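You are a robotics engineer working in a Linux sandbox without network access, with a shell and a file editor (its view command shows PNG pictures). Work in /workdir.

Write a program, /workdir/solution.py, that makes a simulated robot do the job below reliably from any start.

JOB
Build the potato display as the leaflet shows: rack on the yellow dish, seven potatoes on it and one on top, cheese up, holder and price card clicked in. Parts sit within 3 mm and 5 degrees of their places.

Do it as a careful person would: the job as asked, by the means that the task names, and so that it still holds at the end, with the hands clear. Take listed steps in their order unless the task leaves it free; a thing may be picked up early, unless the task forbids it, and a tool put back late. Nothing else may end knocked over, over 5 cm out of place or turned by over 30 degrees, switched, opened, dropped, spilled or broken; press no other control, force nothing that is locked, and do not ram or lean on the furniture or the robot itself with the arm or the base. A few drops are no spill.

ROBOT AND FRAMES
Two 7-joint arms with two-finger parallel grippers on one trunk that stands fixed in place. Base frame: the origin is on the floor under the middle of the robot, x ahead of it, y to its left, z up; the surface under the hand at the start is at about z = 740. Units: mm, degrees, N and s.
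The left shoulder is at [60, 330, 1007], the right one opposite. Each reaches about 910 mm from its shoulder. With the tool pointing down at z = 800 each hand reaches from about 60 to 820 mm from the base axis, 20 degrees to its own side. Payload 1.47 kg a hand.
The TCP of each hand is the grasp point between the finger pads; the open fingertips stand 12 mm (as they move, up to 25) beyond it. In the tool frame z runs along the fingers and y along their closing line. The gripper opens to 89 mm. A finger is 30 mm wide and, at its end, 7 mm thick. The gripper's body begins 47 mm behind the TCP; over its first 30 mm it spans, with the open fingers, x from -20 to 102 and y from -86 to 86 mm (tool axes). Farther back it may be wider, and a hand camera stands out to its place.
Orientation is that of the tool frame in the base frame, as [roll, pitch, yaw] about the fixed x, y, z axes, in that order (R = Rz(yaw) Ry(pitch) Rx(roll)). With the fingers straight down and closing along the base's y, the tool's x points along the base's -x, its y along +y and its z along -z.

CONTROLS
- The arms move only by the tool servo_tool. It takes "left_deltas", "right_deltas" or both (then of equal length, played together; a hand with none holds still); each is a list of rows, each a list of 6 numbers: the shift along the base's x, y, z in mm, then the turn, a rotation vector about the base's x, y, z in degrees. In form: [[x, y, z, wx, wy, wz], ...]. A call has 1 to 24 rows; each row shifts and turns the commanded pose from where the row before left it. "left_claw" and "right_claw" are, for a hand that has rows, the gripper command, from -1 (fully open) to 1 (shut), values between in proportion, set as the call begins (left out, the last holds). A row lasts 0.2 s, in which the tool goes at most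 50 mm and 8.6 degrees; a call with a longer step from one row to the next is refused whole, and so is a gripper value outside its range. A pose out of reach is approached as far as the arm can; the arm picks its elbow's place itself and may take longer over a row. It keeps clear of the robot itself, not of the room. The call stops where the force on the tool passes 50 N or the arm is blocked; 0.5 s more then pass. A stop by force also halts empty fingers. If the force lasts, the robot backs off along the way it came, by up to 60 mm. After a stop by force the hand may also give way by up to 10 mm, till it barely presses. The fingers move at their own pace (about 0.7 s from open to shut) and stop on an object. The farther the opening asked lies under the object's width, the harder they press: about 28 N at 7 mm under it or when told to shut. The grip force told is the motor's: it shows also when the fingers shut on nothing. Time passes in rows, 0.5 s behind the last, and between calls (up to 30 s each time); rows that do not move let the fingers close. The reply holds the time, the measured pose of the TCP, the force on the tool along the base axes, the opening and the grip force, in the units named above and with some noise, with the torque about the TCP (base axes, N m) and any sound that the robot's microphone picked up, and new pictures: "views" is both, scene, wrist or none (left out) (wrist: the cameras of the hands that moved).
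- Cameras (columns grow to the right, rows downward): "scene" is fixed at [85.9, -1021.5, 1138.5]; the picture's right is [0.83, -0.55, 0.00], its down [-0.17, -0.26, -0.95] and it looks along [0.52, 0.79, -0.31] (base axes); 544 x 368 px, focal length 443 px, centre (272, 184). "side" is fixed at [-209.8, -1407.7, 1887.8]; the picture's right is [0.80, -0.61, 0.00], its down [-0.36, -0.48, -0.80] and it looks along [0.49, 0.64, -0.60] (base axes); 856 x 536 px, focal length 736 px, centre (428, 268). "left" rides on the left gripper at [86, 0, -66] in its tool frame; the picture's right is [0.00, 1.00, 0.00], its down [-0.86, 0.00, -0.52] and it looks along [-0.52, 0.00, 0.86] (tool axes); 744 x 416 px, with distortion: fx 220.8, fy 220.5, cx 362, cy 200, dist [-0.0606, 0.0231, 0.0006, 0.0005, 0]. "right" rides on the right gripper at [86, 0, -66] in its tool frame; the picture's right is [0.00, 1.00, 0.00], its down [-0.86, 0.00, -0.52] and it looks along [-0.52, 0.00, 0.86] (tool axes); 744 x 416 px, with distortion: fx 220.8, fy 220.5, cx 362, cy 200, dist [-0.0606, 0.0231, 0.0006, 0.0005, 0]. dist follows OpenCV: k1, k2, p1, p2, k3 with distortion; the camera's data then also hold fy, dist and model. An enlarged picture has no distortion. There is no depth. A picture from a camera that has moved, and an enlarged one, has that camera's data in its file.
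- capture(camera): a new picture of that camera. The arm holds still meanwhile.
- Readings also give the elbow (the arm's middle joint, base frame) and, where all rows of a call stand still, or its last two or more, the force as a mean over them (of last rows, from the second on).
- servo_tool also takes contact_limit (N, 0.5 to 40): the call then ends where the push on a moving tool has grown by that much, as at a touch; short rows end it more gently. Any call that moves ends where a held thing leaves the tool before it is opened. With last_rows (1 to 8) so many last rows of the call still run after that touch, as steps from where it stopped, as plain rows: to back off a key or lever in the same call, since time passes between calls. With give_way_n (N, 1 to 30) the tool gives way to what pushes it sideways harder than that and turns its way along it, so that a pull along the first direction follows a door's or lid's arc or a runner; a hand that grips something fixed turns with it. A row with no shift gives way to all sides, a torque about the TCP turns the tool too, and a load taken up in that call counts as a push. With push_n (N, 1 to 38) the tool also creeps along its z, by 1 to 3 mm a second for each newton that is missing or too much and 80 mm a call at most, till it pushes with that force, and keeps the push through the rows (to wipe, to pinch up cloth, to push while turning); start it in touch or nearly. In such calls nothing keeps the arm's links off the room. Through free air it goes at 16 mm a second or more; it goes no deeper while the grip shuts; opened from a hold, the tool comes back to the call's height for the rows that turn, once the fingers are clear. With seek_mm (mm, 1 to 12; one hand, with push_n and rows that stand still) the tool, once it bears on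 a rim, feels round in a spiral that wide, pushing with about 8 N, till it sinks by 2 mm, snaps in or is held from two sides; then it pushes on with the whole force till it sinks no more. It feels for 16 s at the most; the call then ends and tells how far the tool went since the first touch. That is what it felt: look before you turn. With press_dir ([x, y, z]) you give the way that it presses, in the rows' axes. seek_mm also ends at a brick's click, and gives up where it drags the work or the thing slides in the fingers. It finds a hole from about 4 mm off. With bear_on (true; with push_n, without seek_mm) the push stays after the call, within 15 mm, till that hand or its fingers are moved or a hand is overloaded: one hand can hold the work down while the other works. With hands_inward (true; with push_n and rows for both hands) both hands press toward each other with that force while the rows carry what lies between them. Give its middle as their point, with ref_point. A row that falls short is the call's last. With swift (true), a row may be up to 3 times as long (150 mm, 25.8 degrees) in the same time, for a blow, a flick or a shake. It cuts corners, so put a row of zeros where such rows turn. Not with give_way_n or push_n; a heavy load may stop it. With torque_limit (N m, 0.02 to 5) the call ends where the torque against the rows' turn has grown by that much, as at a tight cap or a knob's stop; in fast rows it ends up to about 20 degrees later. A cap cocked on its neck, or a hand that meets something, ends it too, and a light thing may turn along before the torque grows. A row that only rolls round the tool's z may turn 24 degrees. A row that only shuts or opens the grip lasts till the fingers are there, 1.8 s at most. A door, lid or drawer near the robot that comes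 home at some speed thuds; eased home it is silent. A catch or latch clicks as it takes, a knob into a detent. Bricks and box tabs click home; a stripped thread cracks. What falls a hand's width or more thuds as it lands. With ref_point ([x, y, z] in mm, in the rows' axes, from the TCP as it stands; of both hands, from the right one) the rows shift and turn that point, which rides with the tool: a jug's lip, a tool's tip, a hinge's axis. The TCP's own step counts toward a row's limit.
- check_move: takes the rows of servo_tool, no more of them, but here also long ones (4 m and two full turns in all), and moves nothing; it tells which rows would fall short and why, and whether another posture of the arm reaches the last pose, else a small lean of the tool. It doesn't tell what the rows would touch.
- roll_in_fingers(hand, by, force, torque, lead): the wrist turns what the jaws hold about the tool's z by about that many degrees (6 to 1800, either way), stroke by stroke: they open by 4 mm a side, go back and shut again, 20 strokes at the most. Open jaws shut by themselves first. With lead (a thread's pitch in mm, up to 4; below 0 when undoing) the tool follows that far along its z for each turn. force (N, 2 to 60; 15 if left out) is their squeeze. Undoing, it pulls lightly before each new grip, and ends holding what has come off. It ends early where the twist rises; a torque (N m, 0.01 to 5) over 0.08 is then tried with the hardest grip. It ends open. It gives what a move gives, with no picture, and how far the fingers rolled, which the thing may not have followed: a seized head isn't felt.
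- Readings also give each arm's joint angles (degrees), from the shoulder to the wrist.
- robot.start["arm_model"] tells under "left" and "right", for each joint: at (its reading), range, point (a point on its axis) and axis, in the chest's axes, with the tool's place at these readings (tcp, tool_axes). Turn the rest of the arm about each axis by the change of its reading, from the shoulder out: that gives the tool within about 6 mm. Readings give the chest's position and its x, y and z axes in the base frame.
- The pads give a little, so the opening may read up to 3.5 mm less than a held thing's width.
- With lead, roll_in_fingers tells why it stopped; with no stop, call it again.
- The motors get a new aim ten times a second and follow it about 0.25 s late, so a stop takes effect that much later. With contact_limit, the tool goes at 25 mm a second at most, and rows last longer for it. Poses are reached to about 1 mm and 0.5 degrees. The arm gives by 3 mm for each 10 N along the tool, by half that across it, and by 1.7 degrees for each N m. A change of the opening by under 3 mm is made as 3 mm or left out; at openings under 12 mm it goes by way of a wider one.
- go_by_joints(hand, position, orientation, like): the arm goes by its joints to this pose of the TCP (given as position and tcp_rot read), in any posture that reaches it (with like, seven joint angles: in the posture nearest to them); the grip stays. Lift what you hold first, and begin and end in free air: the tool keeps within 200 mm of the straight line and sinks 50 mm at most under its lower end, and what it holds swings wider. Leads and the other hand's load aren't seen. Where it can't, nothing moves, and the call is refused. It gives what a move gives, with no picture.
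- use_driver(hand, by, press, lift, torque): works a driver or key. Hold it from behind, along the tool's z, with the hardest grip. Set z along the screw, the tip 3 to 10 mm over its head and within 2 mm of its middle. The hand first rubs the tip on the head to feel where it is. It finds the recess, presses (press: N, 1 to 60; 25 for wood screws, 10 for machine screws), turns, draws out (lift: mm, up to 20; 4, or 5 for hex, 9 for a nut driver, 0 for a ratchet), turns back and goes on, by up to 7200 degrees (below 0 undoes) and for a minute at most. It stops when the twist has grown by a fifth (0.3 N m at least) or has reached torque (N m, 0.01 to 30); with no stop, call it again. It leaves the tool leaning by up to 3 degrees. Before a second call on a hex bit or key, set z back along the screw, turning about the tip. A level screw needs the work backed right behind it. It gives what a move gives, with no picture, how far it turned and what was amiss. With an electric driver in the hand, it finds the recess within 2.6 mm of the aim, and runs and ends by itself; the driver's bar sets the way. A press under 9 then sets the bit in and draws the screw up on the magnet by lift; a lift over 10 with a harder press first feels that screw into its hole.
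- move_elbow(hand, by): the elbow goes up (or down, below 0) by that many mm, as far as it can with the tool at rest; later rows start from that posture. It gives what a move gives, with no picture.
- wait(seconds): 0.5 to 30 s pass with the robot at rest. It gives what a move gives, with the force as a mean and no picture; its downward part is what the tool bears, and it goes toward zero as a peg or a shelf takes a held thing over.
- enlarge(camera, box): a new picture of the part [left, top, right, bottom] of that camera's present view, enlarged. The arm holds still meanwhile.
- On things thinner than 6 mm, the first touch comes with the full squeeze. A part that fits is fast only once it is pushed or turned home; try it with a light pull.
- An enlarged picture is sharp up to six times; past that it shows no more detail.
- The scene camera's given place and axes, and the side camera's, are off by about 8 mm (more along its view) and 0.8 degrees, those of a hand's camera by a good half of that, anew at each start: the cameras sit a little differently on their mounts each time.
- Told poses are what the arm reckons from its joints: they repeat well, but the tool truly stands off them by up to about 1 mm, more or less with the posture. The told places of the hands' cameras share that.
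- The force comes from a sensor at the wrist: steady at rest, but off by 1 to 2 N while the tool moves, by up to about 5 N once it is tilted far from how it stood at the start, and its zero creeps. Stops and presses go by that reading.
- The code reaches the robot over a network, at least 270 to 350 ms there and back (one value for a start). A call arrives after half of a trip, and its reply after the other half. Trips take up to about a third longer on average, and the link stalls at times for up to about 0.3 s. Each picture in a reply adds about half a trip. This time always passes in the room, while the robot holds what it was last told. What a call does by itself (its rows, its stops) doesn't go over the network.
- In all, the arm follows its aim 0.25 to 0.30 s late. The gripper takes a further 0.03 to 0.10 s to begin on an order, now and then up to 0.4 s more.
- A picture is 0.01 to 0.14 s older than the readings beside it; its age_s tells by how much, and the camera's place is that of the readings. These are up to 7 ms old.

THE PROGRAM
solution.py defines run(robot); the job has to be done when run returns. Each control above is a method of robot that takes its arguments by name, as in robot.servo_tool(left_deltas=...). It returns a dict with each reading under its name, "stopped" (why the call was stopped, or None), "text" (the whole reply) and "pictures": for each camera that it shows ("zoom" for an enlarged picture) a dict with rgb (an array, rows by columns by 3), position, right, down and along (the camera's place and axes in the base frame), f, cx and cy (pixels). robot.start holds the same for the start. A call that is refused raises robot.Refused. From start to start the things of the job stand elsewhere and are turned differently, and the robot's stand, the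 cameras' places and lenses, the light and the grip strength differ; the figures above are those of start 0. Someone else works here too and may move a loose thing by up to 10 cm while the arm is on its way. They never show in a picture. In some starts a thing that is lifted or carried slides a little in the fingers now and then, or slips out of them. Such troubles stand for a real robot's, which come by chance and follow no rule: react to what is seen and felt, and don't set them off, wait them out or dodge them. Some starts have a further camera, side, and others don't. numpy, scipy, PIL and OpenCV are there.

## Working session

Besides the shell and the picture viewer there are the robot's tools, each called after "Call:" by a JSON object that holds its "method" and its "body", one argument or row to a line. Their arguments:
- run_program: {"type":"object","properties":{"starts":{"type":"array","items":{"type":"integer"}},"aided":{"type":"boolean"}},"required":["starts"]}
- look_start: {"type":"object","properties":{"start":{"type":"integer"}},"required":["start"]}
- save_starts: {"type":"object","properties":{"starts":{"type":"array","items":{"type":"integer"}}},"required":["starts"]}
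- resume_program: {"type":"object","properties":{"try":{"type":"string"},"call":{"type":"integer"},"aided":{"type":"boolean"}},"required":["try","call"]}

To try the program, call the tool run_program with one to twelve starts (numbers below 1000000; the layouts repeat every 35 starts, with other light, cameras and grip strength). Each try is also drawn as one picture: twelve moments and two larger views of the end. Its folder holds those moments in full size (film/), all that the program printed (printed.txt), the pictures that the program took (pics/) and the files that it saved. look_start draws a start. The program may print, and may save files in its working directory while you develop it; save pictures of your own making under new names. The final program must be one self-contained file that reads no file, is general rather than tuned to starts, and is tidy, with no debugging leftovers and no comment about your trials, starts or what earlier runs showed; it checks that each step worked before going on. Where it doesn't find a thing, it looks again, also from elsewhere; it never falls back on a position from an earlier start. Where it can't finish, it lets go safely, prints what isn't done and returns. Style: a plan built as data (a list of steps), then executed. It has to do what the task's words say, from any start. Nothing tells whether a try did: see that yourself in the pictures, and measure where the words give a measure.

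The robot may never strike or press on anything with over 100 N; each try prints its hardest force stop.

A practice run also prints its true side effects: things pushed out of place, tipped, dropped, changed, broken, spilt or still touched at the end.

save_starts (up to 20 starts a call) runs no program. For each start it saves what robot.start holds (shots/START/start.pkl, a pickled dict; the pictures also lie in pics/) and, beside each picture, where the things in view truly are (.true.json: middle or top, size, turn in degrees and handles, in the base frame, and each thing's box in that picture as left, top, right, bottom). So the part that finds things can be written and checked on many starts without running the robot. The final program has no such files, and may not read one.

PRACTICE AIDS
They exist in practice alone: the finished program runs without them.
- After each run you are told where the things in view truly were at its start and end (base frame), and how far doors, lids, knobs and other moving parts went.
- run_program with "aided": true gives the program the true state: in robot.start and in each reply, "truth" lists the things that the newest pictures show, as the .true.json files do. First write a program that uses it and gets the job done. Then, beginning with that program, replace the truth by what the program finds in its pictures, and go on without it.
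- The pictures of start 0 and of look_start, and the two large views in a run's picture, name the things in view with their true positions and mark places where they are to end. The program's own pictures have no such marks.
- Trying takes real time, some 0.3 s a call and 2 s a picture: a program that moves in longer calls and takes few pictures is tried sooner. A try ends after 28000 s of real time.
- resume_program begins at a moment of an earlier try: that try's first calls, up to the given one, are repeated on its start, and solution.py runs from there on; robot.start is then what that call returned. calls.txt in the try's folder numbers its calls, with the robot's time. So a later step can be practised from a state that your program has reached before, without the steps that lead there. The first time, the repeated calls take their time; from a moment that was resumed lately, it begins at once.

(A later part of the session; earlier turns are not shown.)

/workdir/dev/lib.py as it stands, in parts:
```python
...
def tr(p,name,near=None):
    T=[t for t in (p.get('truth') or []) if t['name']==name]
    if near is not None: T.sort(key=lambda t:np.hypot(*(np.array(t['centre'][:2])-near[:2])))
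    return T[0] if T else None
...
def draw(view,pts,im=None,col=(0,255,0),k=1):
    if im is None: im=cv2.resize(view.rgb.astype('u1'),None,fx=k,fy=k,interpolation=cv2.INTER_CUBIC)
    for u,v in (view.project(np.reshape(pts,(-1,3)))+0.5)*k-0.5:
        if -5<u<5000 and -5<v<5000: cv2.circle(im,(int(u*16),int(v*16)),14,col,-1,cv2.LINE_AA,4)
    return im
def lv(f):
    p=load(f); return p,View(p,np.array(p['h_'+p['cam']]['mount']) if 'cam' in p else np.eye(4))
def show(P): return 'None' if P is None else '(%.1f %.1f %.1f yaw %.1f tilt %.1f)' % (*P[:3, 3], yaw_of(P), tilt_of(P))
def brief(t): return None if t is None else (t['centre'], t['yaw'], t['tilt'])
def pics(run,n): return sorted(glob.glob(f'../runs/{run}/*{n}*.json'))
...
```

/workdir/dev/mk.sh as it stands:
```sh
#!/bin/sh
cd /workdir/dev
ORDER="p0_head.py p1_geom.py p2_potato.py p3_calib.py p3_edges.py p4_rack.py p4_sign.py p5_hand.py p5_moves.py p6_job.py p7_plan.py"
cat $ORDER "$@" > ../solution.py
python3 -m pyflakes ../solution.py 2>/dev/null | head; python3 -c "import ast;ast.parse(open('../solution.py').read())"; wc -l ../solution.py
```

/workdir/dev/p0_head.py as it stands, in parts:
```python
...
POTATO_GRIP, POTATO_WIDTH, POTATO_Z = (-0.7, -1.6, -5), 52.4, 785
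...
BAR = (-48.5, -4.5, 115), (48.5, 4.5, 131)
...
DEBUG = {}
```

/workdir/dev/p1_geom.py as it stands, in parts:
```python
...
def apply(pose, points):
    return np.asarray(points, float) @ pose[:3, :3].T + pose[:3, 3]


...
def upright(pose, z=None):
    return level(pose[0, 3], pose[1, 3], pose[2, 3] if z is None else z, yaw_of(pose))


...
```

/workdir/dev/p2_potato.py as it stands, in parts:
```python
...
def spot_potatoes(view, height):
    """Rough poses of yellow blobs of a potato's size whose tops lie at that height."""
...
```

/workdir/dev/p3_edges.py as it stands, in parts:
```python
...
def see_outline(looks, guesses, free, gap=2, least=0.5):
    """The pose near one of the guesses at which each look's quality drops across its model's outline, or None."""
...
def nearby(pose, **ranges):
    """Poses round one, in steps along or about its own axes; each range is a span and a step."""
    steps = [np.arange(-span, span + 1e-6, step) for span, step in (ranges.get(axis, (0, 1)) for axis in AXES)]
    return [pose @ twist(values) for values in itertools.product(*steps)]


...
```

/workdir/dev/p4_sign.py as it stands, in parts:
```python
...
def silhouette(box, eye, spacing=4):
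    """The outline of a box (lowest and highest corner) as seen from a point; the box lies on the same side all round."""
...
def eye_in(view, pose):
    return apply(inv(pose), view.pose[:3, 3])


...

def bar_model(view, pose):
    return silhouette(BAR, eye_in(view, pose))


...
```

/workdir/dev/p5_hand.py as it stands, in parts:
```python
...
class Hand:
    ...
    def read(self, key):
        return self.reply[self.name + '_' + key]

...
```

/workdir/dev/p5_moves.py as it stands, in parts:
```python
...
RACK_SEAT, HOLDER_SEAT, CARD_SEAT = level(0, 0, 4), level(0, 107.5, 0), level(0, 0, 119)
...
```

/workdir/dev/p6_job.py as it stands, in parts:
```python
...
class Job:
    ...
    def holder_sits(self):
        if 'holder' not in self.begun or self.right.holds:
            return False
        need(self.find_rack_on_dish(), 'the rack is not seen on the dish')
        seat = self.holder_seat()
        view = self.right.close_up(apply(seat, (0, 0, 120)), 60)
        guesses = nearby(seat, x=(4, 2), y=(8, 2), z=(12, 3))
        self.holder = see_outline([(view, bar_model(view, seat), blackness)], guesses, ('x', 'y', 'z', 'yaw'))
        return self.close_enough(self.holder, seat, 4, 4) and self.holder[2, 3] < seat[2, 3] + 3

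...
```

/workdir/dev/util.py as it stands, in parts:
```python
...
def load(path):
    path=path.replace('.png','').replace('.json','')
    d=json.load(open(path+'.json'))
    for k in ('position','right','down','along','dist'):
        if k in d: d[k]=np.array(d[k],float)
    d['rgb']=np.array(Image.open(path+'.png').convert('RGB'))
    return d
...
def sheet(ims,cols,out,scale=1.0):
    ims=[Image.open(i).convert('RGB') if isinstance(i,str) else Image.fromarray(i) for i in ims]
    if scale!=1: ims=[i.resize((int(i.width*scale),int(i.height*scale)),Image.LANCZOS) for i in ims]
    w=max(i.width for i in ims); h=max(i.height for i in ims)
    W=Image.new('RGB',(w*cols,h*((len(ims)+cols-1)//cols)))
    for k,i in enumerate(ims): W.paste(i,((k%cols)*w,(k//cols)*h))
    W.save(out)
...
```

```bash
cd /workdir/dev; cat > t7.py <<'E'
from lib import *
f=pics('012_start0','holdersits')[0]
p,v=lv(f); seat=upright(np.array(p['job']['rack']))@HOLDER_SEAT; m=bar_model(v, seat); print(eye_in(v,seat),brief(tr(p,'card holder')),v.rgb[120,300:310].astype(int).tolist(),p['f'],p['cx'],p['cy'],p['age_s'])
P=see_outline([(v, m, blackness)], nearby(seat, x=(4, 2), y=(8, 2), z=(12, 3)), ('x', 'y', 'z', 'yaw')); print(show(seat),show(P),DEBUG['share'])
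sheet([draw(v,apply(seat,m[:,:3]),draw(v,apply(P,m[:,:3])),col=(255,0,0))],1,'../pics/b.png')
E
python3 t7.py
```

```text
[ -2.78 -16.34 300.14] ([683.0, -192.0, 881.0], -93.0, 0) [[30, 26, 24], [29, 25, 23], [29, 25, 22], [29, 25, 23], [29, 25, 24], [29, 24, 22], [29, 25, 23], [30, 25, 24], [30, 25, 24], [29, 24, 23]] 676.5 359.6 639.3 0.102
(683.4 -190.7 815.1 yaw -93.4 tilt 0.0) (687.6 -184.9 789.2 yaw -93.4 tilt 0.0) 0.9333333333333333
```

View /workdir/pics/b.png

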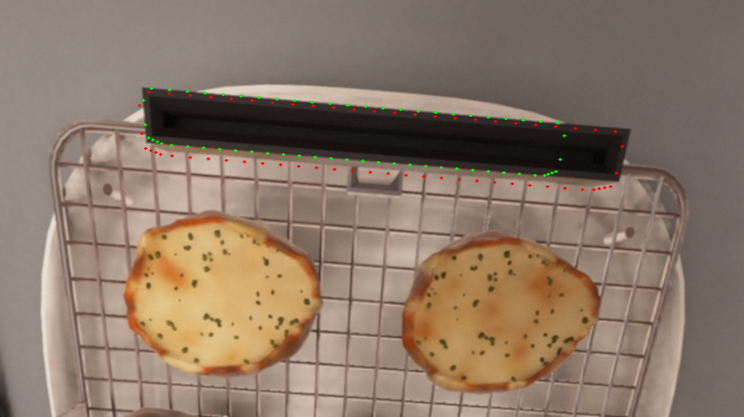

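```bash
cd /workdir/dev; cat > ed.py <<'E'
def sub(f,a,b,n=1):
    s=open(f).read(); assert s.count(a)>=1,(f,a); 
    if n==1: assert s.count(a)==1,(f,a,s.count(a))
    open(f,'w').write(s.replace(a,b))
def between(f,a,b,new):
    s=open(f).read(); i=s.index(a); j=s.index(b,i+1) if b else len(s); open(f,'w').write(s[:i]+new+s[j:])
E
python3 - <<'E'
from ed import *
sub('p4_sign.py','''def bar_model(view, pose):
    return silhouette(BAR, eye_in(view, pose))
''','''def bar_model(view, pose, lowest=0):
    edges = silhouette(BAR, eye_in(view, pose), 2)
    return edges[edges[:, 2] >= lowest]
''')
sub('p6_job.py',"bar_model(view, seat), blackness)], guesses","bar_model(view, seat, BAR[1][2]), blackness)], guesses")
E
cat > t7.py <<'E'
from lib import *
for f in pics('012_start0','holdersits'):
    p,v=lv(f); seat=upright(np.array(p['job']['rack']))@HOLDER_SEAT
    P=see_outline([(v, bar_model(v, seat,131), blackness)], nearby(seat, x=(4, 2), y=(8, 2), z=(12, 3)), ('x', 'y', 'z', 'yaw')); print(show(seat),show(P),DEBUG['share'])
E
python3 t7.py; ./mk.sh dbg.py
```

```text
(683.4 -190.7 815.1 yaw -93.4 tilt 0.0) (683.8 -191.6 815.2 yaw -93.4 tilt 0.0) 1.0
(683.1 -190.7 815.2 yaw -93.4 tilt 0.0) (683.6 -191.7 815.3 yaw -93.4 tilt 0.0) 1.0
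(683.0 -190.6 815.2 yaw -93.4 tilt 0.0) (683.6 -191.5 815.2 yaw -93.4 tilt 0.0) 1.0
(683.3 -190.7 815.0 yaw -93.4 tilt 0.0) (683.9 -191.5 815.2 yaw -93.4 tilt 0.0) 1.0
(683.1 -190.6 815.0 yaw -93.4 tilt 0.0) (683.7 -191.5 815.2 yaw -93.4 tilt 0.0) 1.0
(683.3 -190.6 815.3 yaw -93.4 tilt 0.0) (683.8 -191.5 815.3 yaw -93.4 tilt 0.0) 1.0
1599 ../solution.py
```

Call:
{"method": "run_program", "body": {
  "starts": [0,2],
  "aided": true
}}

```text
start 0: the program ran to its end; ended at 1224 s after 859 calls; force stops 0; side effects: none; picture: runs/013_start0/film.png
truly, at the start (base frame, mm): square yellow dish middle [575.0, -186.0, 776.0], turned -93.0 degrees; potato rack middle [471.0, -529.0, 765.0], turned -11.0 degrees; cheese potato middle [476.0, 61.0, 764.0], turned -179.0 degrees; cheese potato middle [479.0, 146.0, 764.0], turned 174.0 degrees; cheese potato middle [480.0, 229.0, 764.0], turned -1.0 degrees; cheese potato middle [574.0, 57.0, 764.0], turned 178.0 degrees; cheese potato middle [575.0, 140.0, 764.0], turned -6.0 degrees; cheese potato middle [580.0, 229.0, 764.0], turned -177.0 degrees; cheese potato middle [670.0, 50.0, 764.0], turned 2.0 degrees; cheese potato middle [675.0, 139.0, 764.0], turned 176.0 degrees; card holder middle [769.0, -467.0, 811.0], turned -55.0 degrees; cheese potato price card middle [836.0, -561.0, 781.0], turned -55.0 degrees; dark baking tray middle [576.0, 141.0, 746.0], turned -92.0 degrees; uncapped kale pouch middle [557.0, 400.0, 806.0], turned -87.0 degrees; uncapped kale pouch middle [627.0, 400.0, 806.0], turned -92.0 degrees; uncapped kale pouch middle [697.0, 400.0, 806.0], turned -89.0 degrees
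truly, at the end (base frame, mm): square yellow dish middle [575.0, -186.0, 776.0], turned -93.0 degrees; potato rack middle [575.0, -186.0, 820.0], turned -93.0 degrees; cheese potato middle [641.0, -237.0, 835.0], turned -93.0 degrees; cheese potato middle [646.0, -141.0, 835.0], turned -94.0 degrees; cheese potato middle [578.0, -108.0, 835.0], turned -93.0 degrees; cheese potato middle [569.0, -261.0, 835.0], turned -93.0 degrees; cheese potato middle [572.0, -185.0, 835.0], turned -93.0 degrees; cheese potato middle [506.0, -133.0, 835.0], turned -93.0 degrees; cheese potato middle [501.0, -229.0, 835.0], turned -93.0 degrees; cheese potato middle [573.0, -184.0, 874.0], turned -93.0 degrees; card holder middle [683.0, -191.0, 881.0], turned -93.0 degrees; cheese potato price card middle [835.0, -557.0, 781.0], turned -55.0 degrees; uncapped kale pouch middle [557.0, 400.0, 806.0], turned -87.0 degrees; uncapped carrot pouch middle [557.0, 520.0, 806.0], turned -93.0 degrees; uncapped kale pouch middle [627.0, 400.0, 806.0], turned -92.0 degrees; uncapped carrot pouch middle [627.0, 520.0, 806.0], turned -88.0 degrees
truly, parts that move: pizza box inner wall turns from 90 (shut) to 0 (open) degrees: 0 at the start, 0 to 0 on the way, 0 at the end; pizza box wall top turns from 90 (shut) to 0 (open) degrees: -0 at the start, -0 to -0 on the way, -0 at the end; pizza box right front ear turns from 90 (shut) to 0 (open) degrees: -0 at the start, -0 to -0 on the way, -0 at the end; pizza box left front ear turns from 90 (shut) to 0 (open) degrees: -0 at the start, -0 to -0 on the way, -0 at the end
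right potato on the rack: the potato is not where it was
price card clicked in: the right hand cannot get to where it should
price card clicked in: the right hand cannot get to where it should
price card clicked in: the right hand cannot get to where it should
price card clicked in: the right hand cannot get to where it should
price card clicked in: the right hand cannot get to where it should
price card clicked in: the right hand cannot get to where it should
block back in its place: the right hand cannot get to where it should
block back in its place: the right hand cannot get to where it should
Not done: price card clicked in

start 2: the program ran to its end; ended at 1272 s after 1053 calls; force stops 0; side effects: none; picture: runs/013_start2/film.png
truly, at the start (base frame, mm): square yellow dish middle [684.0, -232.0, 776.0], turned -93.0 degrees; potato rack middle [586.0, -555.0, 765.0], turned 159.0 degrees; cheese potato middle [521.0, -10.0, 764.0], turned -178.0 degrees; cheese potato middle [523.0, 76.0, 764.0], turned 175.0 degrees; cheese potato middle [522.0, 159.0, 764.0], turned 0.0 degrees; cheese potato middle [620.0, -11.0, 764.0], turned 179.0 degrees; cheese potato middle [619.0, 71.0, 764.0], turned -5.0 degrees; cheese potato middle [622.0, 161.0, 764.0], turned -176.0 degrees; cheese potato middle [716.0, -16.0, 764.0], turned 3.0 degrees; cheese potato middle [719.0, 73.0, 764.0], turned 177.0 degrees; card holder middle [857.0, -487.0, 811.0], turned -102.0 degrees; cheese potato price card middle [834.0, -600.0, 781.0], turned -102.0 degrees; dark baking tray middle [620.0, 73.0, 746.0], turned -91.0 degrees; uncapped kale pouch middle [607.0, 350.0, 806.0], turned -87.0 degrees; uncapped kale pouch middle [677.0, 350.0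, 806.0], turned -92.0 degrees; uncapped kale pouch middle [747.0, 350.0, 806.0], turned -89.0 degrees
truly, at the end (base frame, mm): square yellow dish middle [684.0, -232.0, 776.0], turned -93.0 degrees; potato rack middle [684.0, -231.0, 820.0], turned -94.0 degrees; cheese potato middle [749.0, -283.0, 835.0], turned -94.0 degrees; cheese potato middle [755.0, -187.0, 835.0], turned -94.0 degrees; cheese potato middle [524.0, 167.0, 765.0], turned 8.0 degrees; cheese potato middle [677.0, -307.0, 835.0], turned -94.0 degrees; cheese potato middle [682.0, -231.0, 835.0], turned -94.0 degrees; cheese potato middle [609.0, -274.0, 835.0], turned -94.0 degrees; cheese potato middle [688.0, -153.0, 835.0], turned -94.0 degrees; cheese potato middle [616.0, -177.0, 835.0], turned -94.0 degrees; card holder middle [857.0, -487.0, 811.0], turned -102.0 degrees; cheese potato price card middle [834.0, -600.0, 781.0], turned -102.0 degrees; uncapped kale pouch middle [607.0, 350.0, 806.0], turned -87.0 degrees; uncapped carrot pouch middle [607.0, 470.0, 806.0], turned -93.0 degrees; uncapped kale pouch middle [677.0, 350.0, 806.0], turned -92.0 degrees; uncapped carrot pouch middle [677.0, 470.0, 806.0], turned -88.0 degrees
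truly, parts that move: pizza box inner wall turns from 90 (shut) to 0 (open) degrees: 0 at the start, 0 to 0 on the way, 0 at the end; pizza box wall top turns from 90 (shut) to 0 (open) degrees: -0 at the start, -0 to -0 on the way, -0 at the end
back right potato on the rack: the fingers met something on their way down
potato on top: no loose potato is to be seen
potato on top: no loose potato is to be seen
potato on top: no loose potato is to be seen
potato on top: no loose potato is to be seen
potato on top: no loose potato is to be seen
potato on top: no loose potato is to be seen
Not done: potato on top; block within reach; holder clicked in; price card clicked in
```

```bash
cd /workdir/runs/013_start0; grep -E "TROUBLE|OFF rack" log.txt | head -4 | cut -c1-150; n=$(grep -n "ACT holder" log.txt | head -1 | cut -d: -f1); sed -n "$((n+5)),$((n+32))p" log.txt | cut -c1-190; grep -B9 -A1 -m1 "TROUBLE" log.txt | cut -c1-170; ls state*; grep -m1 -A14 setcard trace.txt | cut -c1-190
```

```text
    OFF racksits [-0.2, 0.0, -0.3, -0.2, 0.0, 0.0] True
  TROUBLE #196 ['x', 'setpotato', 'takepotato'] the potato is not where it was
    111_takeholder_rw see_outline (686.8 -484.9 746.0 yaw -101.0 tilt 0.0) 0.88 
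    113_lineupholder_rz see_outline (645.6 -237.3 873.6 yaw -92.9 tilt 1.2) 0.75 
    in hand holder [-0.2, -4.1, 0.0, -1.5, 0.0, 0.1]
    114_lineupholder_rw see_rack (574.5 -185.5 813.8 yaw -93.0 tilt 0.2) 0.62 T(575 -186 820 yaw -93 tilt 0)
    114_lineupholder_rw see_outline (681.6 -191.7 844.4 yaw -93.0 tilt 0.1) 0.74 
    ! #646 clickin 957s r [677.1, -190.8, 901.7] [-3.6, 0.6, 10.8] 12.1 [-102, -51, 107, 110, 68, 34, -24] heard: snap
    115_finddish_rz see_dish (574.6 -184.7 811.3 yaw -93.2 tilt 0.0) 0.86 T(575 -186 776 yaw -93 tilt 0)
    115_finddish_rz see_rack (574.8 -184.5 815.0 yaw -93.2 tilt 0.6) 0.72 T(575 -186 820 yaw -93 tilt 0)
    116_holdersits_rz see_outline (682.8 -190.6 815.0 yaw -92.9 tilt 0.0) 1.00 
    OFF holdersits [0.1, 0.6, -0.0, 0.0, 0.0, 0.3] True
DONE holder clicked in #655 970s
ACT price card clicked in #655 970s R [-106, -38, 96, 85, 38, 90, -9] [162, -168, 1235]
    117_findblock_rz see_block (672.7 -540.6 768.0 yaw -101.0 tilt 0.0) 0.60 T(672 -541 754 yaw -101 tilt 0)
    117_findblock_rz see_outline (661.4 -598.0 746.0 yaw -101.3 tilt 0.0) 0.98 
    ! #659 setcard 979s r [651.4, -589.3, 927.0] [-1.3, -0.3, 1.0] 24.5 [-175, -70, 92, 64, 90, 110, -123] right hand out of reach, approached as far as the arm can: row 11 (row 11: joint 1 
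    ! #662 setcard 983s r [651.7, -588.8, 925.5] [-1.1, -0.4, 0.9] 24.5 [-176, -70, 92, 64, 90, 110, -123] right hand out of reach, approached as far as the arm can: row 1 (row 1: joint 1 at
    ! #665 setcard 987s r [652.6, -587.8, 925.5] [-1.3, -0.5, 0.9] 24.5 [-176, -70, 92, 64, 90, 110, -123] right hand out of reach, approached as far as the arm can: row 1 (row 1: joint 1 at
    ! #671 recover 994s r [651.6, -587.2, 927.7] [-1.2, -0.3, 0.9] 24.5 [-175, -70, 92, 64, 90, 110, -124] right hand out of reach, approached as far as the arm can: row 1 (row 1: joint 1 at
    ! #674 recover 997s r [650.9, -588.1, 929.9] [-1.3, -0.4, 1.0] 24.5 [-176, -70, 92, 64, 90, 110, -123] right hand out of reach, approached as far as the arm can: row 1 (row 1: joint 1 at
    ! #677 recover 1000s r [650.6, -588.5, 931.9] [-1.2, -0.4, 0.9] 24.5 [-175, -70, 92, 64, 90, 110, -124] right hand out of reach, approached as far as the arm can: row 1 (row 1: joint 1 a
ACT price card clicked in #679 1003s R [-175, -70, 92, 64, 90, 110, -124] [339, -359, 1107]
    ! #680 findblock 1004s r [649.8, -587.6, 937.1] [-1.0, -0.3, 0.9] 24.5 [-175, -69, 92, 64, 90, 110, -124] right hand out of reach, approached as far as the arm can: row 1 (row 1: joint 1
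    ! #683 findblock 1007s r [650.3, -586.9, 941.7] [-1.1, -0.3, 0.9] 24.5 [-175, -69, 92, 64, 90, 111, -123] right hand out of reach, approached as far as the arm can: row 1 (row 1: joint 1
    ! #686 findblock 1011s r [649.8, -586.2, 945.4] [-1.3, -0.3, 0.9] 24.5 [-175, -68, 92, 63, 89, 111, -124] right hand out of reach, approached as far as the arm can: row 1 (row 1: joint 1
    ! #692 recover 1018s r [650.4, -586.3, 948.2] [-1.2, -0.3, 0.8] 24.5 [-176, -68, 92, 63, 89, 111, -123] right hand out of reach, approached as far as the arm can: row 1 (row 1: joint 1 a
    ! #695 recover 1021s r [649.1, -586.5, 950.2] [-1.1, -0.5, 0.8] 24.5 [-176, -68, 91, 63, 89, 111, -123] right hand out of reach, approached as far as the arm can: row 1 (row 1: joint 1 a
    ! #698 recover 1024s r [648.3, -587.4, 952.4] [-1.1, -0.4, 0.9] 24.5 [-176, -68, 91, 63, 89, 112, -123] right hand out of reach, approached as far as the arm can: row 1 (row 1: joint 1 a
ACT price card clicked in #700 1027s R [-176, -68, 91, 63, 89, 112, -123] [335, -363, 1116]
    ! #177 setpotato 268s r [645.9, -140.9, 852.1] [-0.8, -0.4, 0.5] 52.4 [-18, 46, 50, 86, -38, 66, -47] stopped in row 4 (right hand): the force on the tool changed by 
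    036_finddish_rz see_dish (574.9 -184.9 811.5 yaw -93.2 tilt 0.0) 0.90 T(575 -186 776 yaw -93 tilt 0)
    036_finddish_rz see_rack (574.9 -184.7 815.3 yaw -93.2 tilt 0.2) 0.89 T(575 -186 820 yaw -93 tilt 0)
    037_potatosits_rz see_potato (647.5 -140.9 855.7 yaw -93.5 tilt 0.1) 39 T(646 -141 835 yaw -94 tilt 0)
    OFF potatosits [0.2, 0.1, -0.0, -0.1, -0.0, -0.3] True
DONE back left potato on the rack #185 278s
ACT right potato on the rack #185 278s R [-22, 17, 45, 87, -12, 81, 23] [185, -340, 1277]
    039_loosepotato_lz see_potato (572.2 54.1 783.1 yaw 177.9 tilt 0.3) 37 T(574 57 764 yaw 178 tilt 0)
    040_takepotato_rz see_potato None 0 T(641 -237 835 yaw -93 tilt 0)
  TROUBLE #196 ['x', 'setpotato', 'takepotato'] the potato is not where it was
ACT right potato on the rack #202 307s R [8, 44, 46, 70, -31, 78, 55] [282, -259, 1191]
state_00_call0.pkl
state_01_call31.pkl
state_02_call60.pkl
state_03_call67.pkl
state_04_call103.pkl
state_05_call144.pkl
state_06_call185.pkl
state_07_call243.pkl
state_08_call311.pkl
state_09_call371.pkl
state_10_call437.pkl
state_11_call503.pkl
state_12_call508.pkl
state_13_call513.pkl
state_14_call518.pkl
state_15_call523.pkl
state_16_call528.pkl
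state_17_call533.pkl
state_18_call595.pkl
state_19_call615.pkl
state_20_call655.pkl
state_21_call800.pkl
state_22_call854.pkl
state_23_call854.pkl
659 979 setcard r 12 [651.4, -589.3, 927.0] [179.8, -22.8, 67.0] F [-1.3, -0.3, 1.0] w 24.5 [-175, -70, 92, 64, 90, 110, -123] None
660 981 setcard r 1 [651.4, -589.6, 926.6] [179.8, -22.8, 66.9] F [-1.2, -0.4, 0.8] w 24.5 [-175, -70, 92, 64, 90, 110, -123] None
661 982 setcard r 1 [651.4, -589.6, 926.6] [179.8, -22.8, 67.0] F [-1.2, -0.3, 0.9] w 24.5 [-175, -70, 92, 64, 90, 110, -123] None
662 983 setcard r 2 [651.7, -588.8, 925.5] [179.9, -22.8, 67.5] F [-1.1, -0.4, 0.9] w 24.5 [-176, -70, 92, 64, 90, 110, -123] None
663 984 setcard r 1 [651.7, -588.8, 925.6] [179.8, -22.8, 67.5] F [-1.1, -0.3, 0.8] w 24.5 [-176, -70, 92, 64, 90, 110, -123] None
664 986 setcard r 1 [651.7, -588.8, 925.6] [179.8, -22.8, 67.4] F [-1.2, -0.3, 0.9] w 24.5 [-176, -70, 92, 64, 90, 110, -123] None
665 987 setcard r 2 [652.6, -587.8, 925.5] [179.9, -22.8, 68.0] F [-1.3, -0.5, 0.9] w 24.5 [-176, -70, 92, 64, 90, 110, -123] None
666 988 setcard r 1 [652.5, -587.9, 925.5] [179.8, -22.8, 67.9] F [-1.3, -0.4, 0.9] w 24.5 [-176, -70, 92, 64, 90, 110, -123] None
667 989 setcard r 1 [652.5, -587.9, 925.5] [179.8, -22.8, 68.0] F [-1.2, -0.5, 0.9] w 24.5 [-176, -70, 92, 64, 90, 110, -123] None
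668 990 recover l 1 [400.2, 400.1, 1050.1] [180.0, -10.1, 0.2] F [0.4, 0.1, -0.2] w 62.1 [17, -38, -23, 136, -14, 69, 1] None
669 992 recover l 2 [400.2, 400.1, 1050.1] [180.0, -10.1, 0.2] F [0.3, 0.2, -0.3] w 88.7 [17, -38, -23, 136, -14, 69, 1] None
670 993 recover r 1 [652.5, -587.9, 925.5] [179.8, -22.8, 67.9] F [-1.3, -0.5, 1.0] w 24.5 [-176, -70, 92, 64, 90, 110, -123] None
671 994 recover r 4 [651.6, -587.2, 927.7] [179.8, -22.8, 67.9] F [-1.2, -0.3, 0.9] w 24.5 [-175, -70, 92, 64, 90, 110, -124] None
672 995 recover r 1 [651.8, -587.2, 927.6] [179.8, -22.8, 67.9] F [-1.3, -0.3, 0.8] w 24.5 [-175, -70, 92, 64, 90, 110, -124] None
673 996 recover r 1 [651.8, -587.2, 927.6] [179.8, -22.8, 67.9] F [-1.2, -0.5, 0.9] w 24.5 [-175, -70, 92, 64, 90, 110, -124] None
```

```bash
cd /workdir/runs/013_start2; grep -E "^ACT|TROUBLE|OFF" log.txt | head -34 | cut -c1-150; grep -B8 -A12 -m1 "TROUBLE" log.txt | cut -c1-190; n=$(grep -n "ACT potato on top" log.txt | head -1 | cut -d: -f1); sed -n "$n,$((n+14))p" log.txt | cut -c1-190
```

```text
ACT left camera calibrated #0 0s R [64, -30, -25, 120, -12, 88, -138] [33, -435, 1284]
ACT right camera calibrated #29 47s R [14, -24, -19, 128, -8, 65, -1] [-9, -365, 1294]
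ACT dish within reach #65 99s R [-12, 18, 26, 87, -11, 67, 16] [197, -335, 1271]
ACT rack on the dish #74 115s R [-14, 7, 26, 100, -6, 64, 15] [144, -326, 1292]
    OFF racksits [-0.6, 0.8, 0.2, -0.2, -0.3, -0.4] True
ACT back right potato on the rack #112 170s R [-8, 6, 21, 101, -4, 64, 14] [142, -323, 1293]
  TROUBLE #130 ['x', 'setpotato', 'takepotato'] the fingers met something on their way down
ACT back right potato on the rack #136 205s R [11, 28, 32, 90, -15, 67, 43] [227, -270, 1246]
    OFF potatosits [-0.3, 0.4, -0.2, 0.1, 0.3, -0.3] True
ACT back left potato on the rack #177 263s R [-21, 7, 34, 101, -7, 64, 15] [143, -330, 1293]
    OFF potatosits [-0.4, -0.4, -0.3, 0.1, -0.1, -0.2] True
ACT right potato on the rack #218 322s R [-44, 10, 60, 101, -13, 65, 20] [148, -352, 1290]
    OFF potatosits [0.3, -0.1, -0.3, -0.2, 0.2, -0.2] True
ACT middle potato on the rack #259 380s R [-53, 15, 72, 101, -19, 66, 23] [154, -372, 1286]
    OFF potatosits [0.7, 0.0, -0.3, -0.2, -0.3, 0.2] True
ACT left potato on the rack #302 439s R [-101, -21, 101, 100, 22, 67, -4] [131, -228, 1278]
    OFF potatosits [-0.7, 0.5, -0.4, -0.2, -0.1, 0.1] True
ACT front right potato on the rack #370 538s R [-98, -26, 96, 100, 27, 69, -7] [131, -208, 1269]
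    OFF potatosits [0.7, -0.2, -0.5, -0.1, 0.0, 0.1] True
ACT front left potato on the rack #438 635s R [-98, -34, 90, 98, 36, 73, -13] [135, -176, 1251]
    OFF potatosits [-0.6, -0.6, -0.2, -0.1, -0.1, -0.4] True
    OFF potatosits [-0.2, 0.3, -0.1, 0.2, 0.2, -0.3] True
    OFF potatosits [-0.4, -0.4, -0.1, -0.0, -0.3, -0.2] True
    OFF potatosits [0.4, -0.2, -0.1, -0.1, 0.0, -0.2] True
    OFF potatosits [0.7, -0.0, -0.4, -0.5, -0.3, 0.3] True
    OFF potatosits [-0.4, 0.4, 0.0, -0.2, -0.2, 0.2] True
    OFF potatosits [0.8, -0.0, 0.1, -0.1, 0.1, 0.2] True
ACT potato on top #536 757s R [-99, -40, 86, 98, 43, 77, -18] [140, -156, 1235]
ACT potato on top #613 835s R [-80, -46, 67, 105, 47, 77, -18] [75, -129, 1226]
ACT potato on top #696 916s R [-80, -46, 66, 106, 48, 76, -18] [72, -126, 1224]
ACT potato on top #781 999s R [-80, -47, 66, 105, 48, 77, -18] [74, -124, 1222]
ACT potato on top #862 1078s R [-81, -48, 66, 105, 49, 78, -18] [75, -123, 1220]
ACT potato on top #949 1161s R [-81, -48, 66, 105, 50, 78, -19] [76, -121, 1218]
ACT dish back in its place #1039 1249s R [-100, -46, 83, 97, 49, 81, -20] [147, -137, 1216]
    023_finddish_rz see_dish (634.8 -228.6 811.3 yaw -93.6 tilt 0.0) 0.88 T(635 -228 776 yaw -94 tilt 0)
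    023_finddish_rz see_rack (635.6 -228.1 815.5 yaw -94.0 tilt 0.3) 0.93 T(636 -228 820 yaw -94 tilt 0)
    OFF racksits [-0.6, 0.8, 0.2, -0.2, -0.3, -0.4] True
DONE rack on the dish #112 170s
ACT back right potato on the rack #112 170s R [-8, 6, 21, 101, -4, 64, 14] [142, -323, 1293]
    025_loosepotato_lz see_potato (536.3 12.3 783.3 yaw -177.6 tilt 0.1) 39 T(537 16 764 yaw -178 tilt 0)
    026_takepotato_rz see_potato (536.3 14.3 784.8 yaw -177.7 tilt 0.1) 35 T(537 16 764 yaw -178 tilt 0)
    ! #130 takepotato 196s r [537.4, 16.3, 785.3] [0.4, -0.6, 2.5] 65.1 [12, 39, 28, 98, -24, 48, 48] stopped in row 6 (right hand): the force on the tool changed by as much as was asked; th
  TROUBLE #130 ['x', 'setpotato', 'takepotato'] the fingers met something on their way down
ACT back right potato on the rack #136 205s R [11, 28, 32, 90, -15, 67, 43] [227, -270, 1246]
    028_loosepotato_lz see_potato (535.7 8.5 783.4 yaw 177.7 tilt 0.1) 37 T(537 12 764 yaw 178 tilt 0)
    029_takepotato_rz see_potato (536.0 10.7 784.8 yaw 177.6 tilt 0.1) 35 T(537 12 764 yaw 178 tilt 0)
    030_setpotato_rw see_rack (635.7 -228.0 815.4 yaw -94.2 tilt 0.2) 0.93 T(636 -228 820 yaw -94 tilt 0)
    031_measurepotato_rz see_potato (701.3 -279.7 901.1 yaw -93.9 tilt 0.3) 32 T(700 -278 880 yaw -94 tilt 0)
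    in hand potato [-0.7, -0.5, -0.0, -0.2, -0.0, -0.1]
    ! #169 setpotato 253s r [701.2, -280.7, 851.3] [0.8, 0.8, 0.7] 52.4 [-22, 47, 39, 77, -30, 66, -66] stopped in row 4 (right hand): the force on the tool changed by as much as was asked; 
    032_finddish_rz see_dish (634.8 -228.6 811.3 yaw -93.6 tilt 0.0) 0.88 T(635 -228 776 yaw -94 tilt 0)
    032_finddish_rz see_rack (635.6 -228.1 815.5 yaw -94.0 tilt 0.3) 0.93 T(636 -228 820 yaw -94 tilt 0)
    033_potatosits_rz see_potato (702.4 -280.6 855.8 yaw -94.4 tilt 0.3) 39 T(701 -279 835 yaw -94 tilt 0)
    OFF potatosits [-0.3, 0.4, -0.2, 0.1, 0.3, -0.3] True
DONE back right potato on the rack #177 263s
ACT potato on top #536 757s R [-99, -40, 86, 98, 43, 77, -18] [140, -156, 1235]
    096_loosepotato_lz see_potato None 0 T(701 -279 835 yaw -94 tilt 0)
    097_loosepotato_lz see_potato None 0 T(701 -279 835 yaw -94 tilt 0)
    098_loosepotato_lz see_potato None 0 T(701 -279 835 yaw -94 tilt 0)
    100_loosepotato_lz see_potato None 0 T(701 -279 835 yaw -94 tilt 0)
    102_loosepotato_lz see_potato None 0 T(701 -279 835 yaw -94 tilt 0)
    103_loosepotato_lz see_potato None 0 T(701 -279 835 yaw -94 tilt 0)
    104_loosepotato_lz see_potato None 0 T(701 -279 835 yaw -94 tilt 0)
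    105_loosepotato_lz see_potato None 0 T(701 -279 835 yaw -94 tilt 0)
    106_loosepotato_lz see_potato None 0 T(701 -279 835 yaw -94 tilt 0)
    107_loosepotato_lz see_potato None 0 T(701 -279 835 yaw -94 tilt 0)
    109_loosepotato_rz see_potato None 0 T(701 -279 835 yaw -94 tilt 0)
    111_loosepotato_rz see_potato None 0 T(701 -279 835 yaw -94 tilt 0)
    113_loosepotato_rz see_potato None 0 T(701 -279 835 yaw -94 tilt 0)
    114_loosepotato_rz see_potato None 0 T(701 -279 835 yaw -94 tilt 0)
```

```bash
cd /workdir/dev; python3 - <<'E'
from lib import *
ims=[]
for n in ('024_','026_','095_','099_'):
    f=pics('013_start2',n)[0]; p,v=lv(f); im=v.rgb.astype('u1')
    if 'loose' in f: im=draw(v,[b[:3,3] for b in spot_potatoes(v,POTATO_Z)] or [(0,0,0)]); print([show(b) for b in spot_potatoes(v,POTATO_Z)])
    ims.append(im); print(n,[brief(t) for t in p['truth'] if t['name']=='cheese potato' and t['centre'][2]<800])
sheet(ims,2,'../pics/b.png')
import pickle
m=pickle.load(open('../shots/0/start.pkl','rb'))['arm_model']['right']; print(m)
E
```

```text
['(252.0 -380.0 785.0 yaw 0.0 tilt 0.0)', '(516.0 160.0 785.0 yaw 0.0 tilt 0.0)', '(716.0 -16.0 785.0 yaw 0.0 tilt 0.0)', '(624.0 164.0 785.0 yaw 0.0 tilt 0.0)', '(720.0 72.0 785.0 yaw 0.0 tilt 0.0)', '(620.0 -12.0 785.0 yaw 0.0 tilt 0.0)', '(824.0 -388.0 785.0 yaw 0.0 tilt 0.0)', '(616.0 72.0 785.0 yaw 0.0 tilt 0.0)', '(744.0 452.0 785.0 yaw 0.0 tilt 0.0)', '(516.0 76.0 785.0 yaw 0.0 tilt 0.0)', '(536.0 12.0 785.0 yaw 0.0 tilt 0.0)', '(672.0 452.0 785.0 yaw 0.0 tilt 0.0)', '(848.0 92.0 785.0 yaw 0.0 tilt 0.0)', '(596.0 444.0 785.0 yaw 0.0 tilt 0.0)', '(848.0 188.0 785.0 yaw 0.0 tilt 0.0)', '(640.0 -408.0 785.0 yaw 0.0 tilt 0.0)', '(264.0 -328.0 785.0 yaw 0.0 tilt 0.0)', '(272.0 296.0 785.0 yaw 0.0 tilt 0.0)', '(268.0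 -12.0 785.0 yaw 0.0 tilt 0.0)', '(848.0 -112.0 785.0 yaw 0.0 tilt 0.0)', '(612.0 -96.0 785.0 yaw 0.0 tilt 0.0)', '(748.0 -396.0 785.0 yaw 0.0 tilt 0.0)', '(268.0 -244.0 785.0 yaw 0.0 tilt 0.0)', '(664.0 -96.0 785.0 yaw 0.0 tilt 0.0)', '(268.0 140.0 785.0 yaw 0.0 tilt 0.0)']
024_ [([537.0, 16.0, 764.0], -178.0, 0), ([523.0, 76.0, 764.0], 175.0, 0), ([522.0, 159.0, 764.0], 0.0, 0), ([620.0, -11.0, 764.0], 179.0, 0), ([619.0, 71.0, 764.0], -5.0, 0), ([622.0, 161.0, 764.0], -176.0, 0), ([716.0, -16.0, 764.0], 3.0, 0), ([719.0, 73.0, 764.0], 177.0, 0)]
026_ [([537.0, 16.0, 764.0], -178.0, 0), ([523.0, 76.0, 764.0], 175.0, 0), ([522.0, 159.0, 764.0], 0.0, 0), ([620.0, -11.0, 764.0], 179.0, 0), ([619.0, 71.0, 764.0], -5.0, 0), ([622.0, 161.0, 764.0], -176.0, 0), ([716.0, -16.0, 764.0], 3.0, 0), ([719.0, 73.0, 764.0], 177.0, 0)]
['(256.0 -376.0 785.0 yaw 0.0 tilt 0.0)', '(652.0 -404.0 785.0 yaw 0.0 tilt 0.0)', '(748.0 -392.0 785.0 yaw 0.0 tilt 0.0)', '(520.0 164.0 785.0 yaw 0.0 tilt 0.0)', '(564.0 -396.0 785.0 yaw 0.0 tilt 0.0)', '(744.0 452.0 785.0 yaw 0.0 tilt 0.0)', '(672.0 452.0 785.0 yaw 0.0 tilt 0.0)', '(756.0 -268.0 785.0 yaw 0.0 tilt 0.0)', '(572.0 -232.0 785.0 yaw 0.0 tilt 0.0)', '(660.0 -216.0 785.0 yaw 0.0 tilt 0.0)', '(848.0 184.0 785.0 yaw 0.0 tilt 0.0)', '(596.0 444.0 785.0 yaw 0.0 tilt 0.0)', '(848.0 92.0 785.0 yaw 0.0 tilt 0.0)', '(652.0 -320.0 785.0 yaw 0.0 tilt 0.0)', '(820.0 -384.0 785.0 yaw 0.0 tilt 0.0)', '(560.0 -344.0 785.0 yaw 0.0 tilt 0.0)', '(264.0 -324.0 785.0 yaw 0.0 tilt 0.0)', '(844.0 -108.0 785.0 yaw 0.0 tilt 0.0)', '(268.0 -200.0 785.0 yaw 0.0 tilt 0.0)', '(272.0 256.0 785.0 yaw 0.0 tilt 0.0)', '(572.0 -284.0 785.0 yaw 0.0 tilt 0.0)', '(268.0 -252.0 785.0 yaw 0.0 tilt 0.0)', '(748.0 -216.0 785.0 yaw 0.0 tilt 0.0)', '(272.0 144.0 785.0 yaw 0.0 tilt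 0.0)', '(844.0 -56.0 785.0 yaw 0.0 tilt 0.0)', '(848.0 -4.0 785.0 yaw 0.0 tilt 0.0)']
095_ [([524.0, 167.0, 765.0], 8.0, 73)]
['(840.0 -416.0 785.0 yaw 0.0 tilt 0.0)', '(636.0 -428.0 785.0 yaw 0.0 tilt 0.0)', '(876.0 88.0 785.0 yaw 0.0 tilt 0.0)', '(880.0 188.0 785.0 yaw 0.0 tilt 0.0)', '(544.0 -372.0 785.0 yaw 0.0 tilt 0.0)', '(732.0 -388.0 785.0 yaw 0.0 tilt 0.0)', '(648.0 -204.0 785.0 yaw 0.0 tilt 0.0)', '(744.0 436.0 785.0 yaw 0.0 tilt 0.0)', '(876.0 -12.0 785.0 yaw 0.0 tilt 0.0)', '(560.0 -228.0 785.0 yaw 0.0 tilt 0.0)', '(744.0 -252.0 785.0 yaw 0.0 tilt 0.0)', '(876.0 -112.0 785.0 yaw 0.0 tilt 0.0)', '(640.0 -304.0 785.0 yaw 0.0 tilt 0.0)', '(672.0 460.0 785.0 yaw 0.0 tilt 0.0)', '(636.0 -376.0 785.0 yaw 0.0 tilt 0.0)', '(728.0 -336.0 785.0 yaw 0.0 tilt 0.0)', '(672.0 332.0 785.0 yaw 0.0 tilt 0.0)', '(336.0 -420.0 785.0 yaw 0.0 tilt 0.0)', '(304.0 -128.0 785.0 yaw 0.0 tilt 0.0)', '(300.0 248.0 785.0 yaw 0.0 tilt 0.0)', '(544.0 -320.0 785.0 yaw 0.0 tilt 0.0)']
099_ [([524.0, 167.0, 765.0], 8.0, 73)]
{'at': [83.28, -19.76, -50.99, 120.72, -15.98, 72.68, -141.17], 'range': [[-175.0, 175.0], [-116.0, 118.0], [-175.0, 175.0], [-3.0, 181.0], [-175.0, 175.0], [-95.0, 178.0], [-175.0, 175.0]], 'point': [[60.0, -330.0, 0.0], [60.0, -330.0, 0.0], [48.4, -428.4, 275.7], [92.6, -402.3, 286.9], [377.8, -199.8, 256.1], [377.8, -199.8, 256.1], [437.0, -152.1, 159.1]], 'axis': [[0.0, 0.0, 1.0], [-0.9931, 0.1171, 0.0], [-0.0396, -0.3358, 0.9411], [-0.5395, 0.7999, 0.2627], [0.7433, 0.5991, -0.2977], [-0.6276, 0.7786, -0.0001], [0.0001, -0.0001, -1.0]], 'slides': [False, False, False, False, False, False, False], 'tcp': [437.0, -152.1, 9.3], 'tool_axes': [[-1.0, -0.0007, -0.0001], [-0.0007, 1.0, -0.0001], [0.0001, -0.0001, -1.0]]}
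```

View /workdir/pics/b.png

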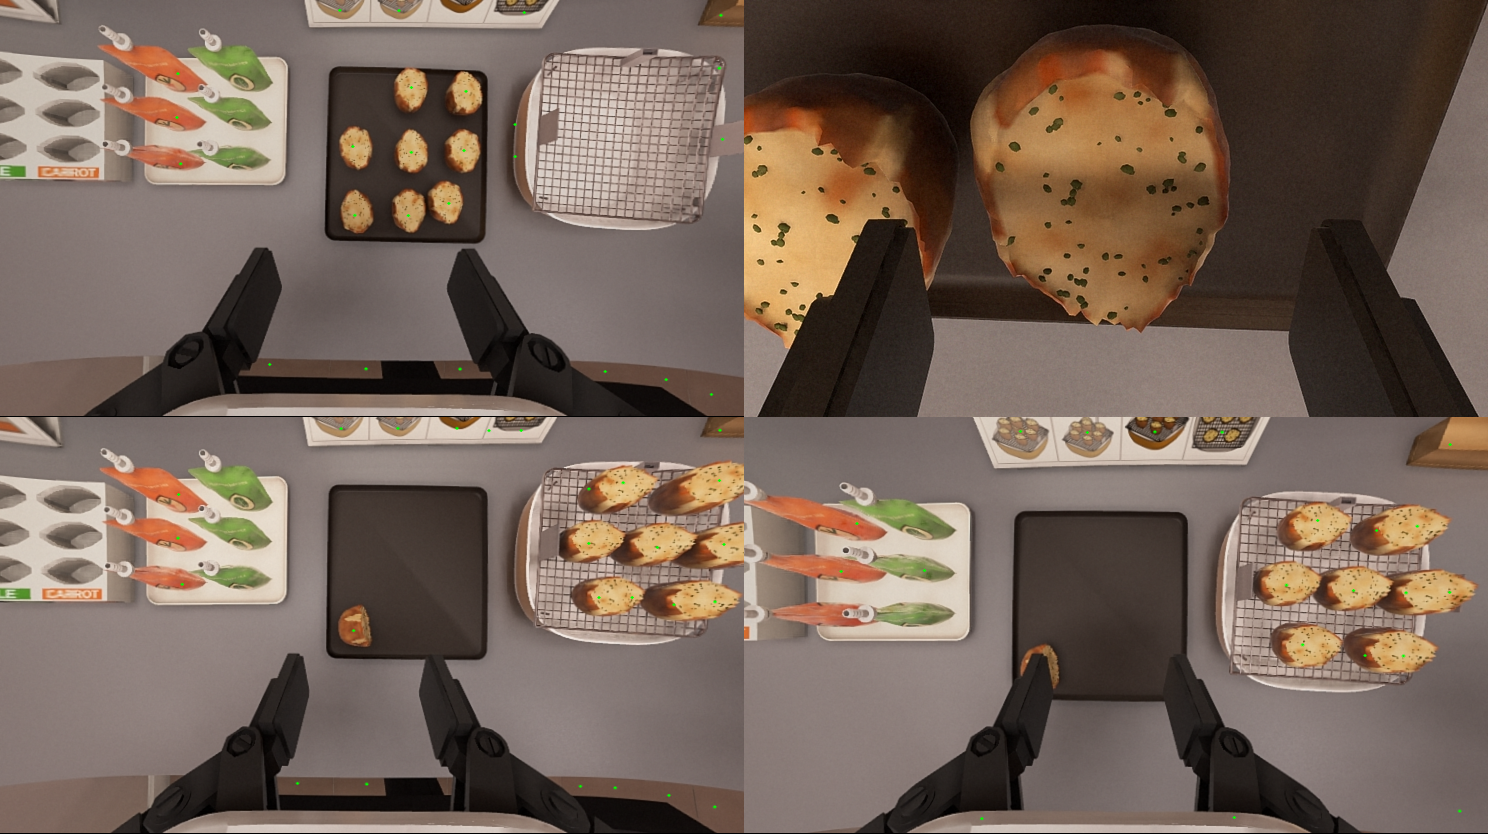

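```bash
cd /workdir/dev; cat > hist.py <<'E'
import sys,json,glob
# prints changes of the true state between pictures
run=sys.argv[1]; names=sys.argv[2].split(',') if len(sys.argv)>2 else ['potato']; zmax=float(sys.argv[3]) if len(sys.argv)>3 else 9999
seen=set()
for f in sorted(glob.glob(f'/workdir/runs/{run}/[0-9]*.json')):
    T=json.load(open(f)).get('truth') or []
    new=[]
    for t in T:
        if any(n in t['name'] for n in names) and t['centre'][2]<zmax:
            k=(t['name'],*t['centre'],t['tilt'])
            if not any(k[0]==s[0] and max(abs(a-b) for a,b in zip(k[1:],s[1:]))<=2 for s in seen): seen.add(k); new.append('%s %d %d %d y%d t%d'%(t['name'].split()[-1],*t['centre'],t['yaw'],t['tilt']))
    if new: print(f.split('/')[-1][:-5],'; '.join(new))
E
python3 hist.py 013_start2 "cheese potato" 800; echo; python3 hist.py 013_start0 "cheese potato" 800 | head -5;  cd ../runs/013_start2; grep -E "^(37[0-9]|38[0-9]|39[0-9]) " trace.txt | cut -c1-150
```

```text
001_loosepotato_lw potato 521 -10 764 y-178 t0; potato 523 76 764 y175 t0; potato 522 159 764 y0 t0; potato 620 -11 764 y179 t0; potato 619 71 764 y-5 t0; potato 622 161 764 y-176 t0; potato 716 -16 764 y3 t0; potato 719 73 764 y177 t0; card 834 -600 781 y-102 t0
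003_calibrate_lz potato 537 16 764 y-178 t0
027_loosepotato_lw potato 537 12 764 y178 t0; potato 523 86 768 y174 t38
030_setpotato_rw potato 520 102 764 y169 t0
037_setpotato_rw potato 524 167 765 y8 t73

001_loosepotato_lw potato 476 61 764 y-179 t0; potato 479 146 764 y174 t0; potato 480 229 764 y-1 t0; potato 574 57 764 y178 t0; potato 575 140 764 y-6 t0; potato 580 229 764 y-177 t0; potato 670 50 764 y2 t0; potato 675 139 764 y176 t0; card 836 -561 781 y-55 t0
040_takepotato_rz potato 523 76 764 y-178 t0
108_findblock_rz card 661 -598 781 y-101 t0
120_findblock_rz card 835 -557 781 y-55 t0
371 541 loosepotato r 6 [458.4, -379.5, 1049.2] [179.7, -9.8, -0.1] F [1.2, 0.0, 0.8] w 62.5 [-64, -35, 44, 127, 29, 72, -31] None
372 544 loosepotato l 7 [499.3, 148.9, 1028.8] [-179.8, -31.0, 0.1] F [0.6, -0.4, -0.1] w 62.0 [64, -23, -34, 135, -42, 44, 55] None
373 545 loosepotato l 1 [499.2, 148.8, 1028.6] [-179.9, -31.1, 0.1] F [0.9, -0.2, 0.0] w 62.0 [64, -23, -34, 135, -42, 43, 56] None
375 546 loosepotato l 1 [499.2, 148.8, 1028.7] [-179.9, -31.1, 0.1] F [1.0, -0.2, 0.1] w 62.0 [64, -23, -34, 135, -42, 43, 56] None
377 550 takepotato l 5 [621.8, 158.8, 936.4] [179.8, 0.0, 4.3] F [0.4, -0.4, 0.3] w 65.1 [51, 31, -44, 90, 22, 69, 7] None
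378 552 takepotato l 5 [621.1, 158.9, 824.3] [179.8, 0.0, 4.3] F [0.5, -0.2, 0.3] w 65.1 [49, 38, -39, 97, 29, 55, 3] None
379 553 takepotato l 1 [621.2, 158.9, 824.4] [179.8, 0.0, 4.3] F [0.5, -0.2, 0.3] w 65.1 [49, 38, -39, 97, 29, 55, 3] None
381 555 takepotato l 2 [621.3, 159.1, 804.2] [179.8, 0.0, 4.3] F [0.5, -0.1, 0.7] w 65.1 [48, 40, -38, 98, 30, 53, 2] None
382 556 takepotato l 1 [621.0, 158.7, 804.5] [179.8, 0.0, 4.3] F [0.6, -0.3, 0.4] w 65.1 [48, 40, -38, 98, 30, 53, 2] None
383 557 takepotato l 1 [621.9, 159.3, 804.6] [179.8, 0.0, 4.3] F [0.4, -0.2, 0.4] w 65.1 [48, 40, -38, 97, 30, 53, 2] None
384 558 takepotato l 1 [621.9, 159.2, 804.6] [179.8, 0.0, 4.3] F [0.4, -0.2, 0.4] w 65.1 [48, 40, -38, 97, 30, 53, 2] None
385 559 takepotato l 1 [622.5, 158.2, 803.4] [-179.7, 0.2, 4.3] F [0.5, -0.3, 0.3] w 65.1 [48, 41, -38, 97, 30, 53, 3] None
386 560 takepotato l 1 [622.4, 158.1, 803.4] [-179.7, 0.2, 4.3] F [0.4, -0.2, 0.3] w 65.1 [48, 41, -38, 97, 30, 53, 3] None
387 562 takepotato l 5 [621.5, 159.3, 778.4] [179.8, 0.0, 3.8] F [0.3, -0.3, 0.4] w 65.1 [47, 42, -36, 98, 32, 50, 1] None
388 564 takepotato l 2 [621.6, 159.3, 778.8] [179.8, -0.1, 3.8] F [0.7, 0.1, 0.8] w 52.4 [47, 42, -36, 98, 32, 50, 1] None
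389 565 setpotato l 4 [621.7, 160.0, 859.5] [179.9, 0.0, 3.8] F [0.6, -0.2, -0.9] w 52.4 [50, 36, -41, 96, 27, 59, 4] None
390 568 setpotato l 6 [536.4, 13.3, 860.2] [179.9, -0.2, -0.7] F [0.4, 0.3, -0.8] w 52.4 [67, 32, -40, 100, 24, 56, 18] None
391 569 setpotato l 2 [536.7, 13.8, 828.6] [179.8, -0.2, -0.7] F [0.6, -0.2, -0.4] w 52.4 [66, 34, -38, 102, 26, 53, 16] None
392 570 measurepotato l 1 [536.6, 13.7, 829.0] [179.8, -0.2, -0.7] F [0.5, -0.2, -0.6] w 52.4 [66, 34, -38, 102, 26, 53, 16] None
394 572 setpotato l 5 [537.2, 15.0, 783.3] [176.9, 1.2, 4.1] F [0.3, 0.0, -0.7] w 52.4 [63, 38, -35, 103, 33, 48, 15] None
395 573 setpotato l 1 [537.2, 15.1, 782.9] [176.9, 1.2, 4.0] F [0.5, 0.0, -0.6] w 52.4 [63, 38, -35, 103, 33, 48, 15] None
396 574 setpotato l 1 [536.6, 13.2, 783.6] [176.6, 1.9, 4.0] F [0.5, -0.1, -0.6] w 52.4 [62, 39, -35, 102, 34, 49, 15] None
397 576 setpotato l 1 [536.8, 13.3, 783.8] [176.6, 1.9, 4.0] F [0.4, -0.1, -0.5] w 52.4 [62, 39, -35, 102, 34, 49, 15] None
398 576 setpotato l 1 [537.5, 13.7, 783.4] [176.6, 1.9, 4.0] F [0.4, 0.0, -0.6] w 52.4 [62, 39, -35, 102, 34, 49, 15] None
399 578 setpotato l 1 [537.4, 13.9, 783.1] [176.6, 1.9, 4.0] F [0.4, -0.1, -0.5] w 52.4 [62, 39, -35, 102, 34, 49, 15] None
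```

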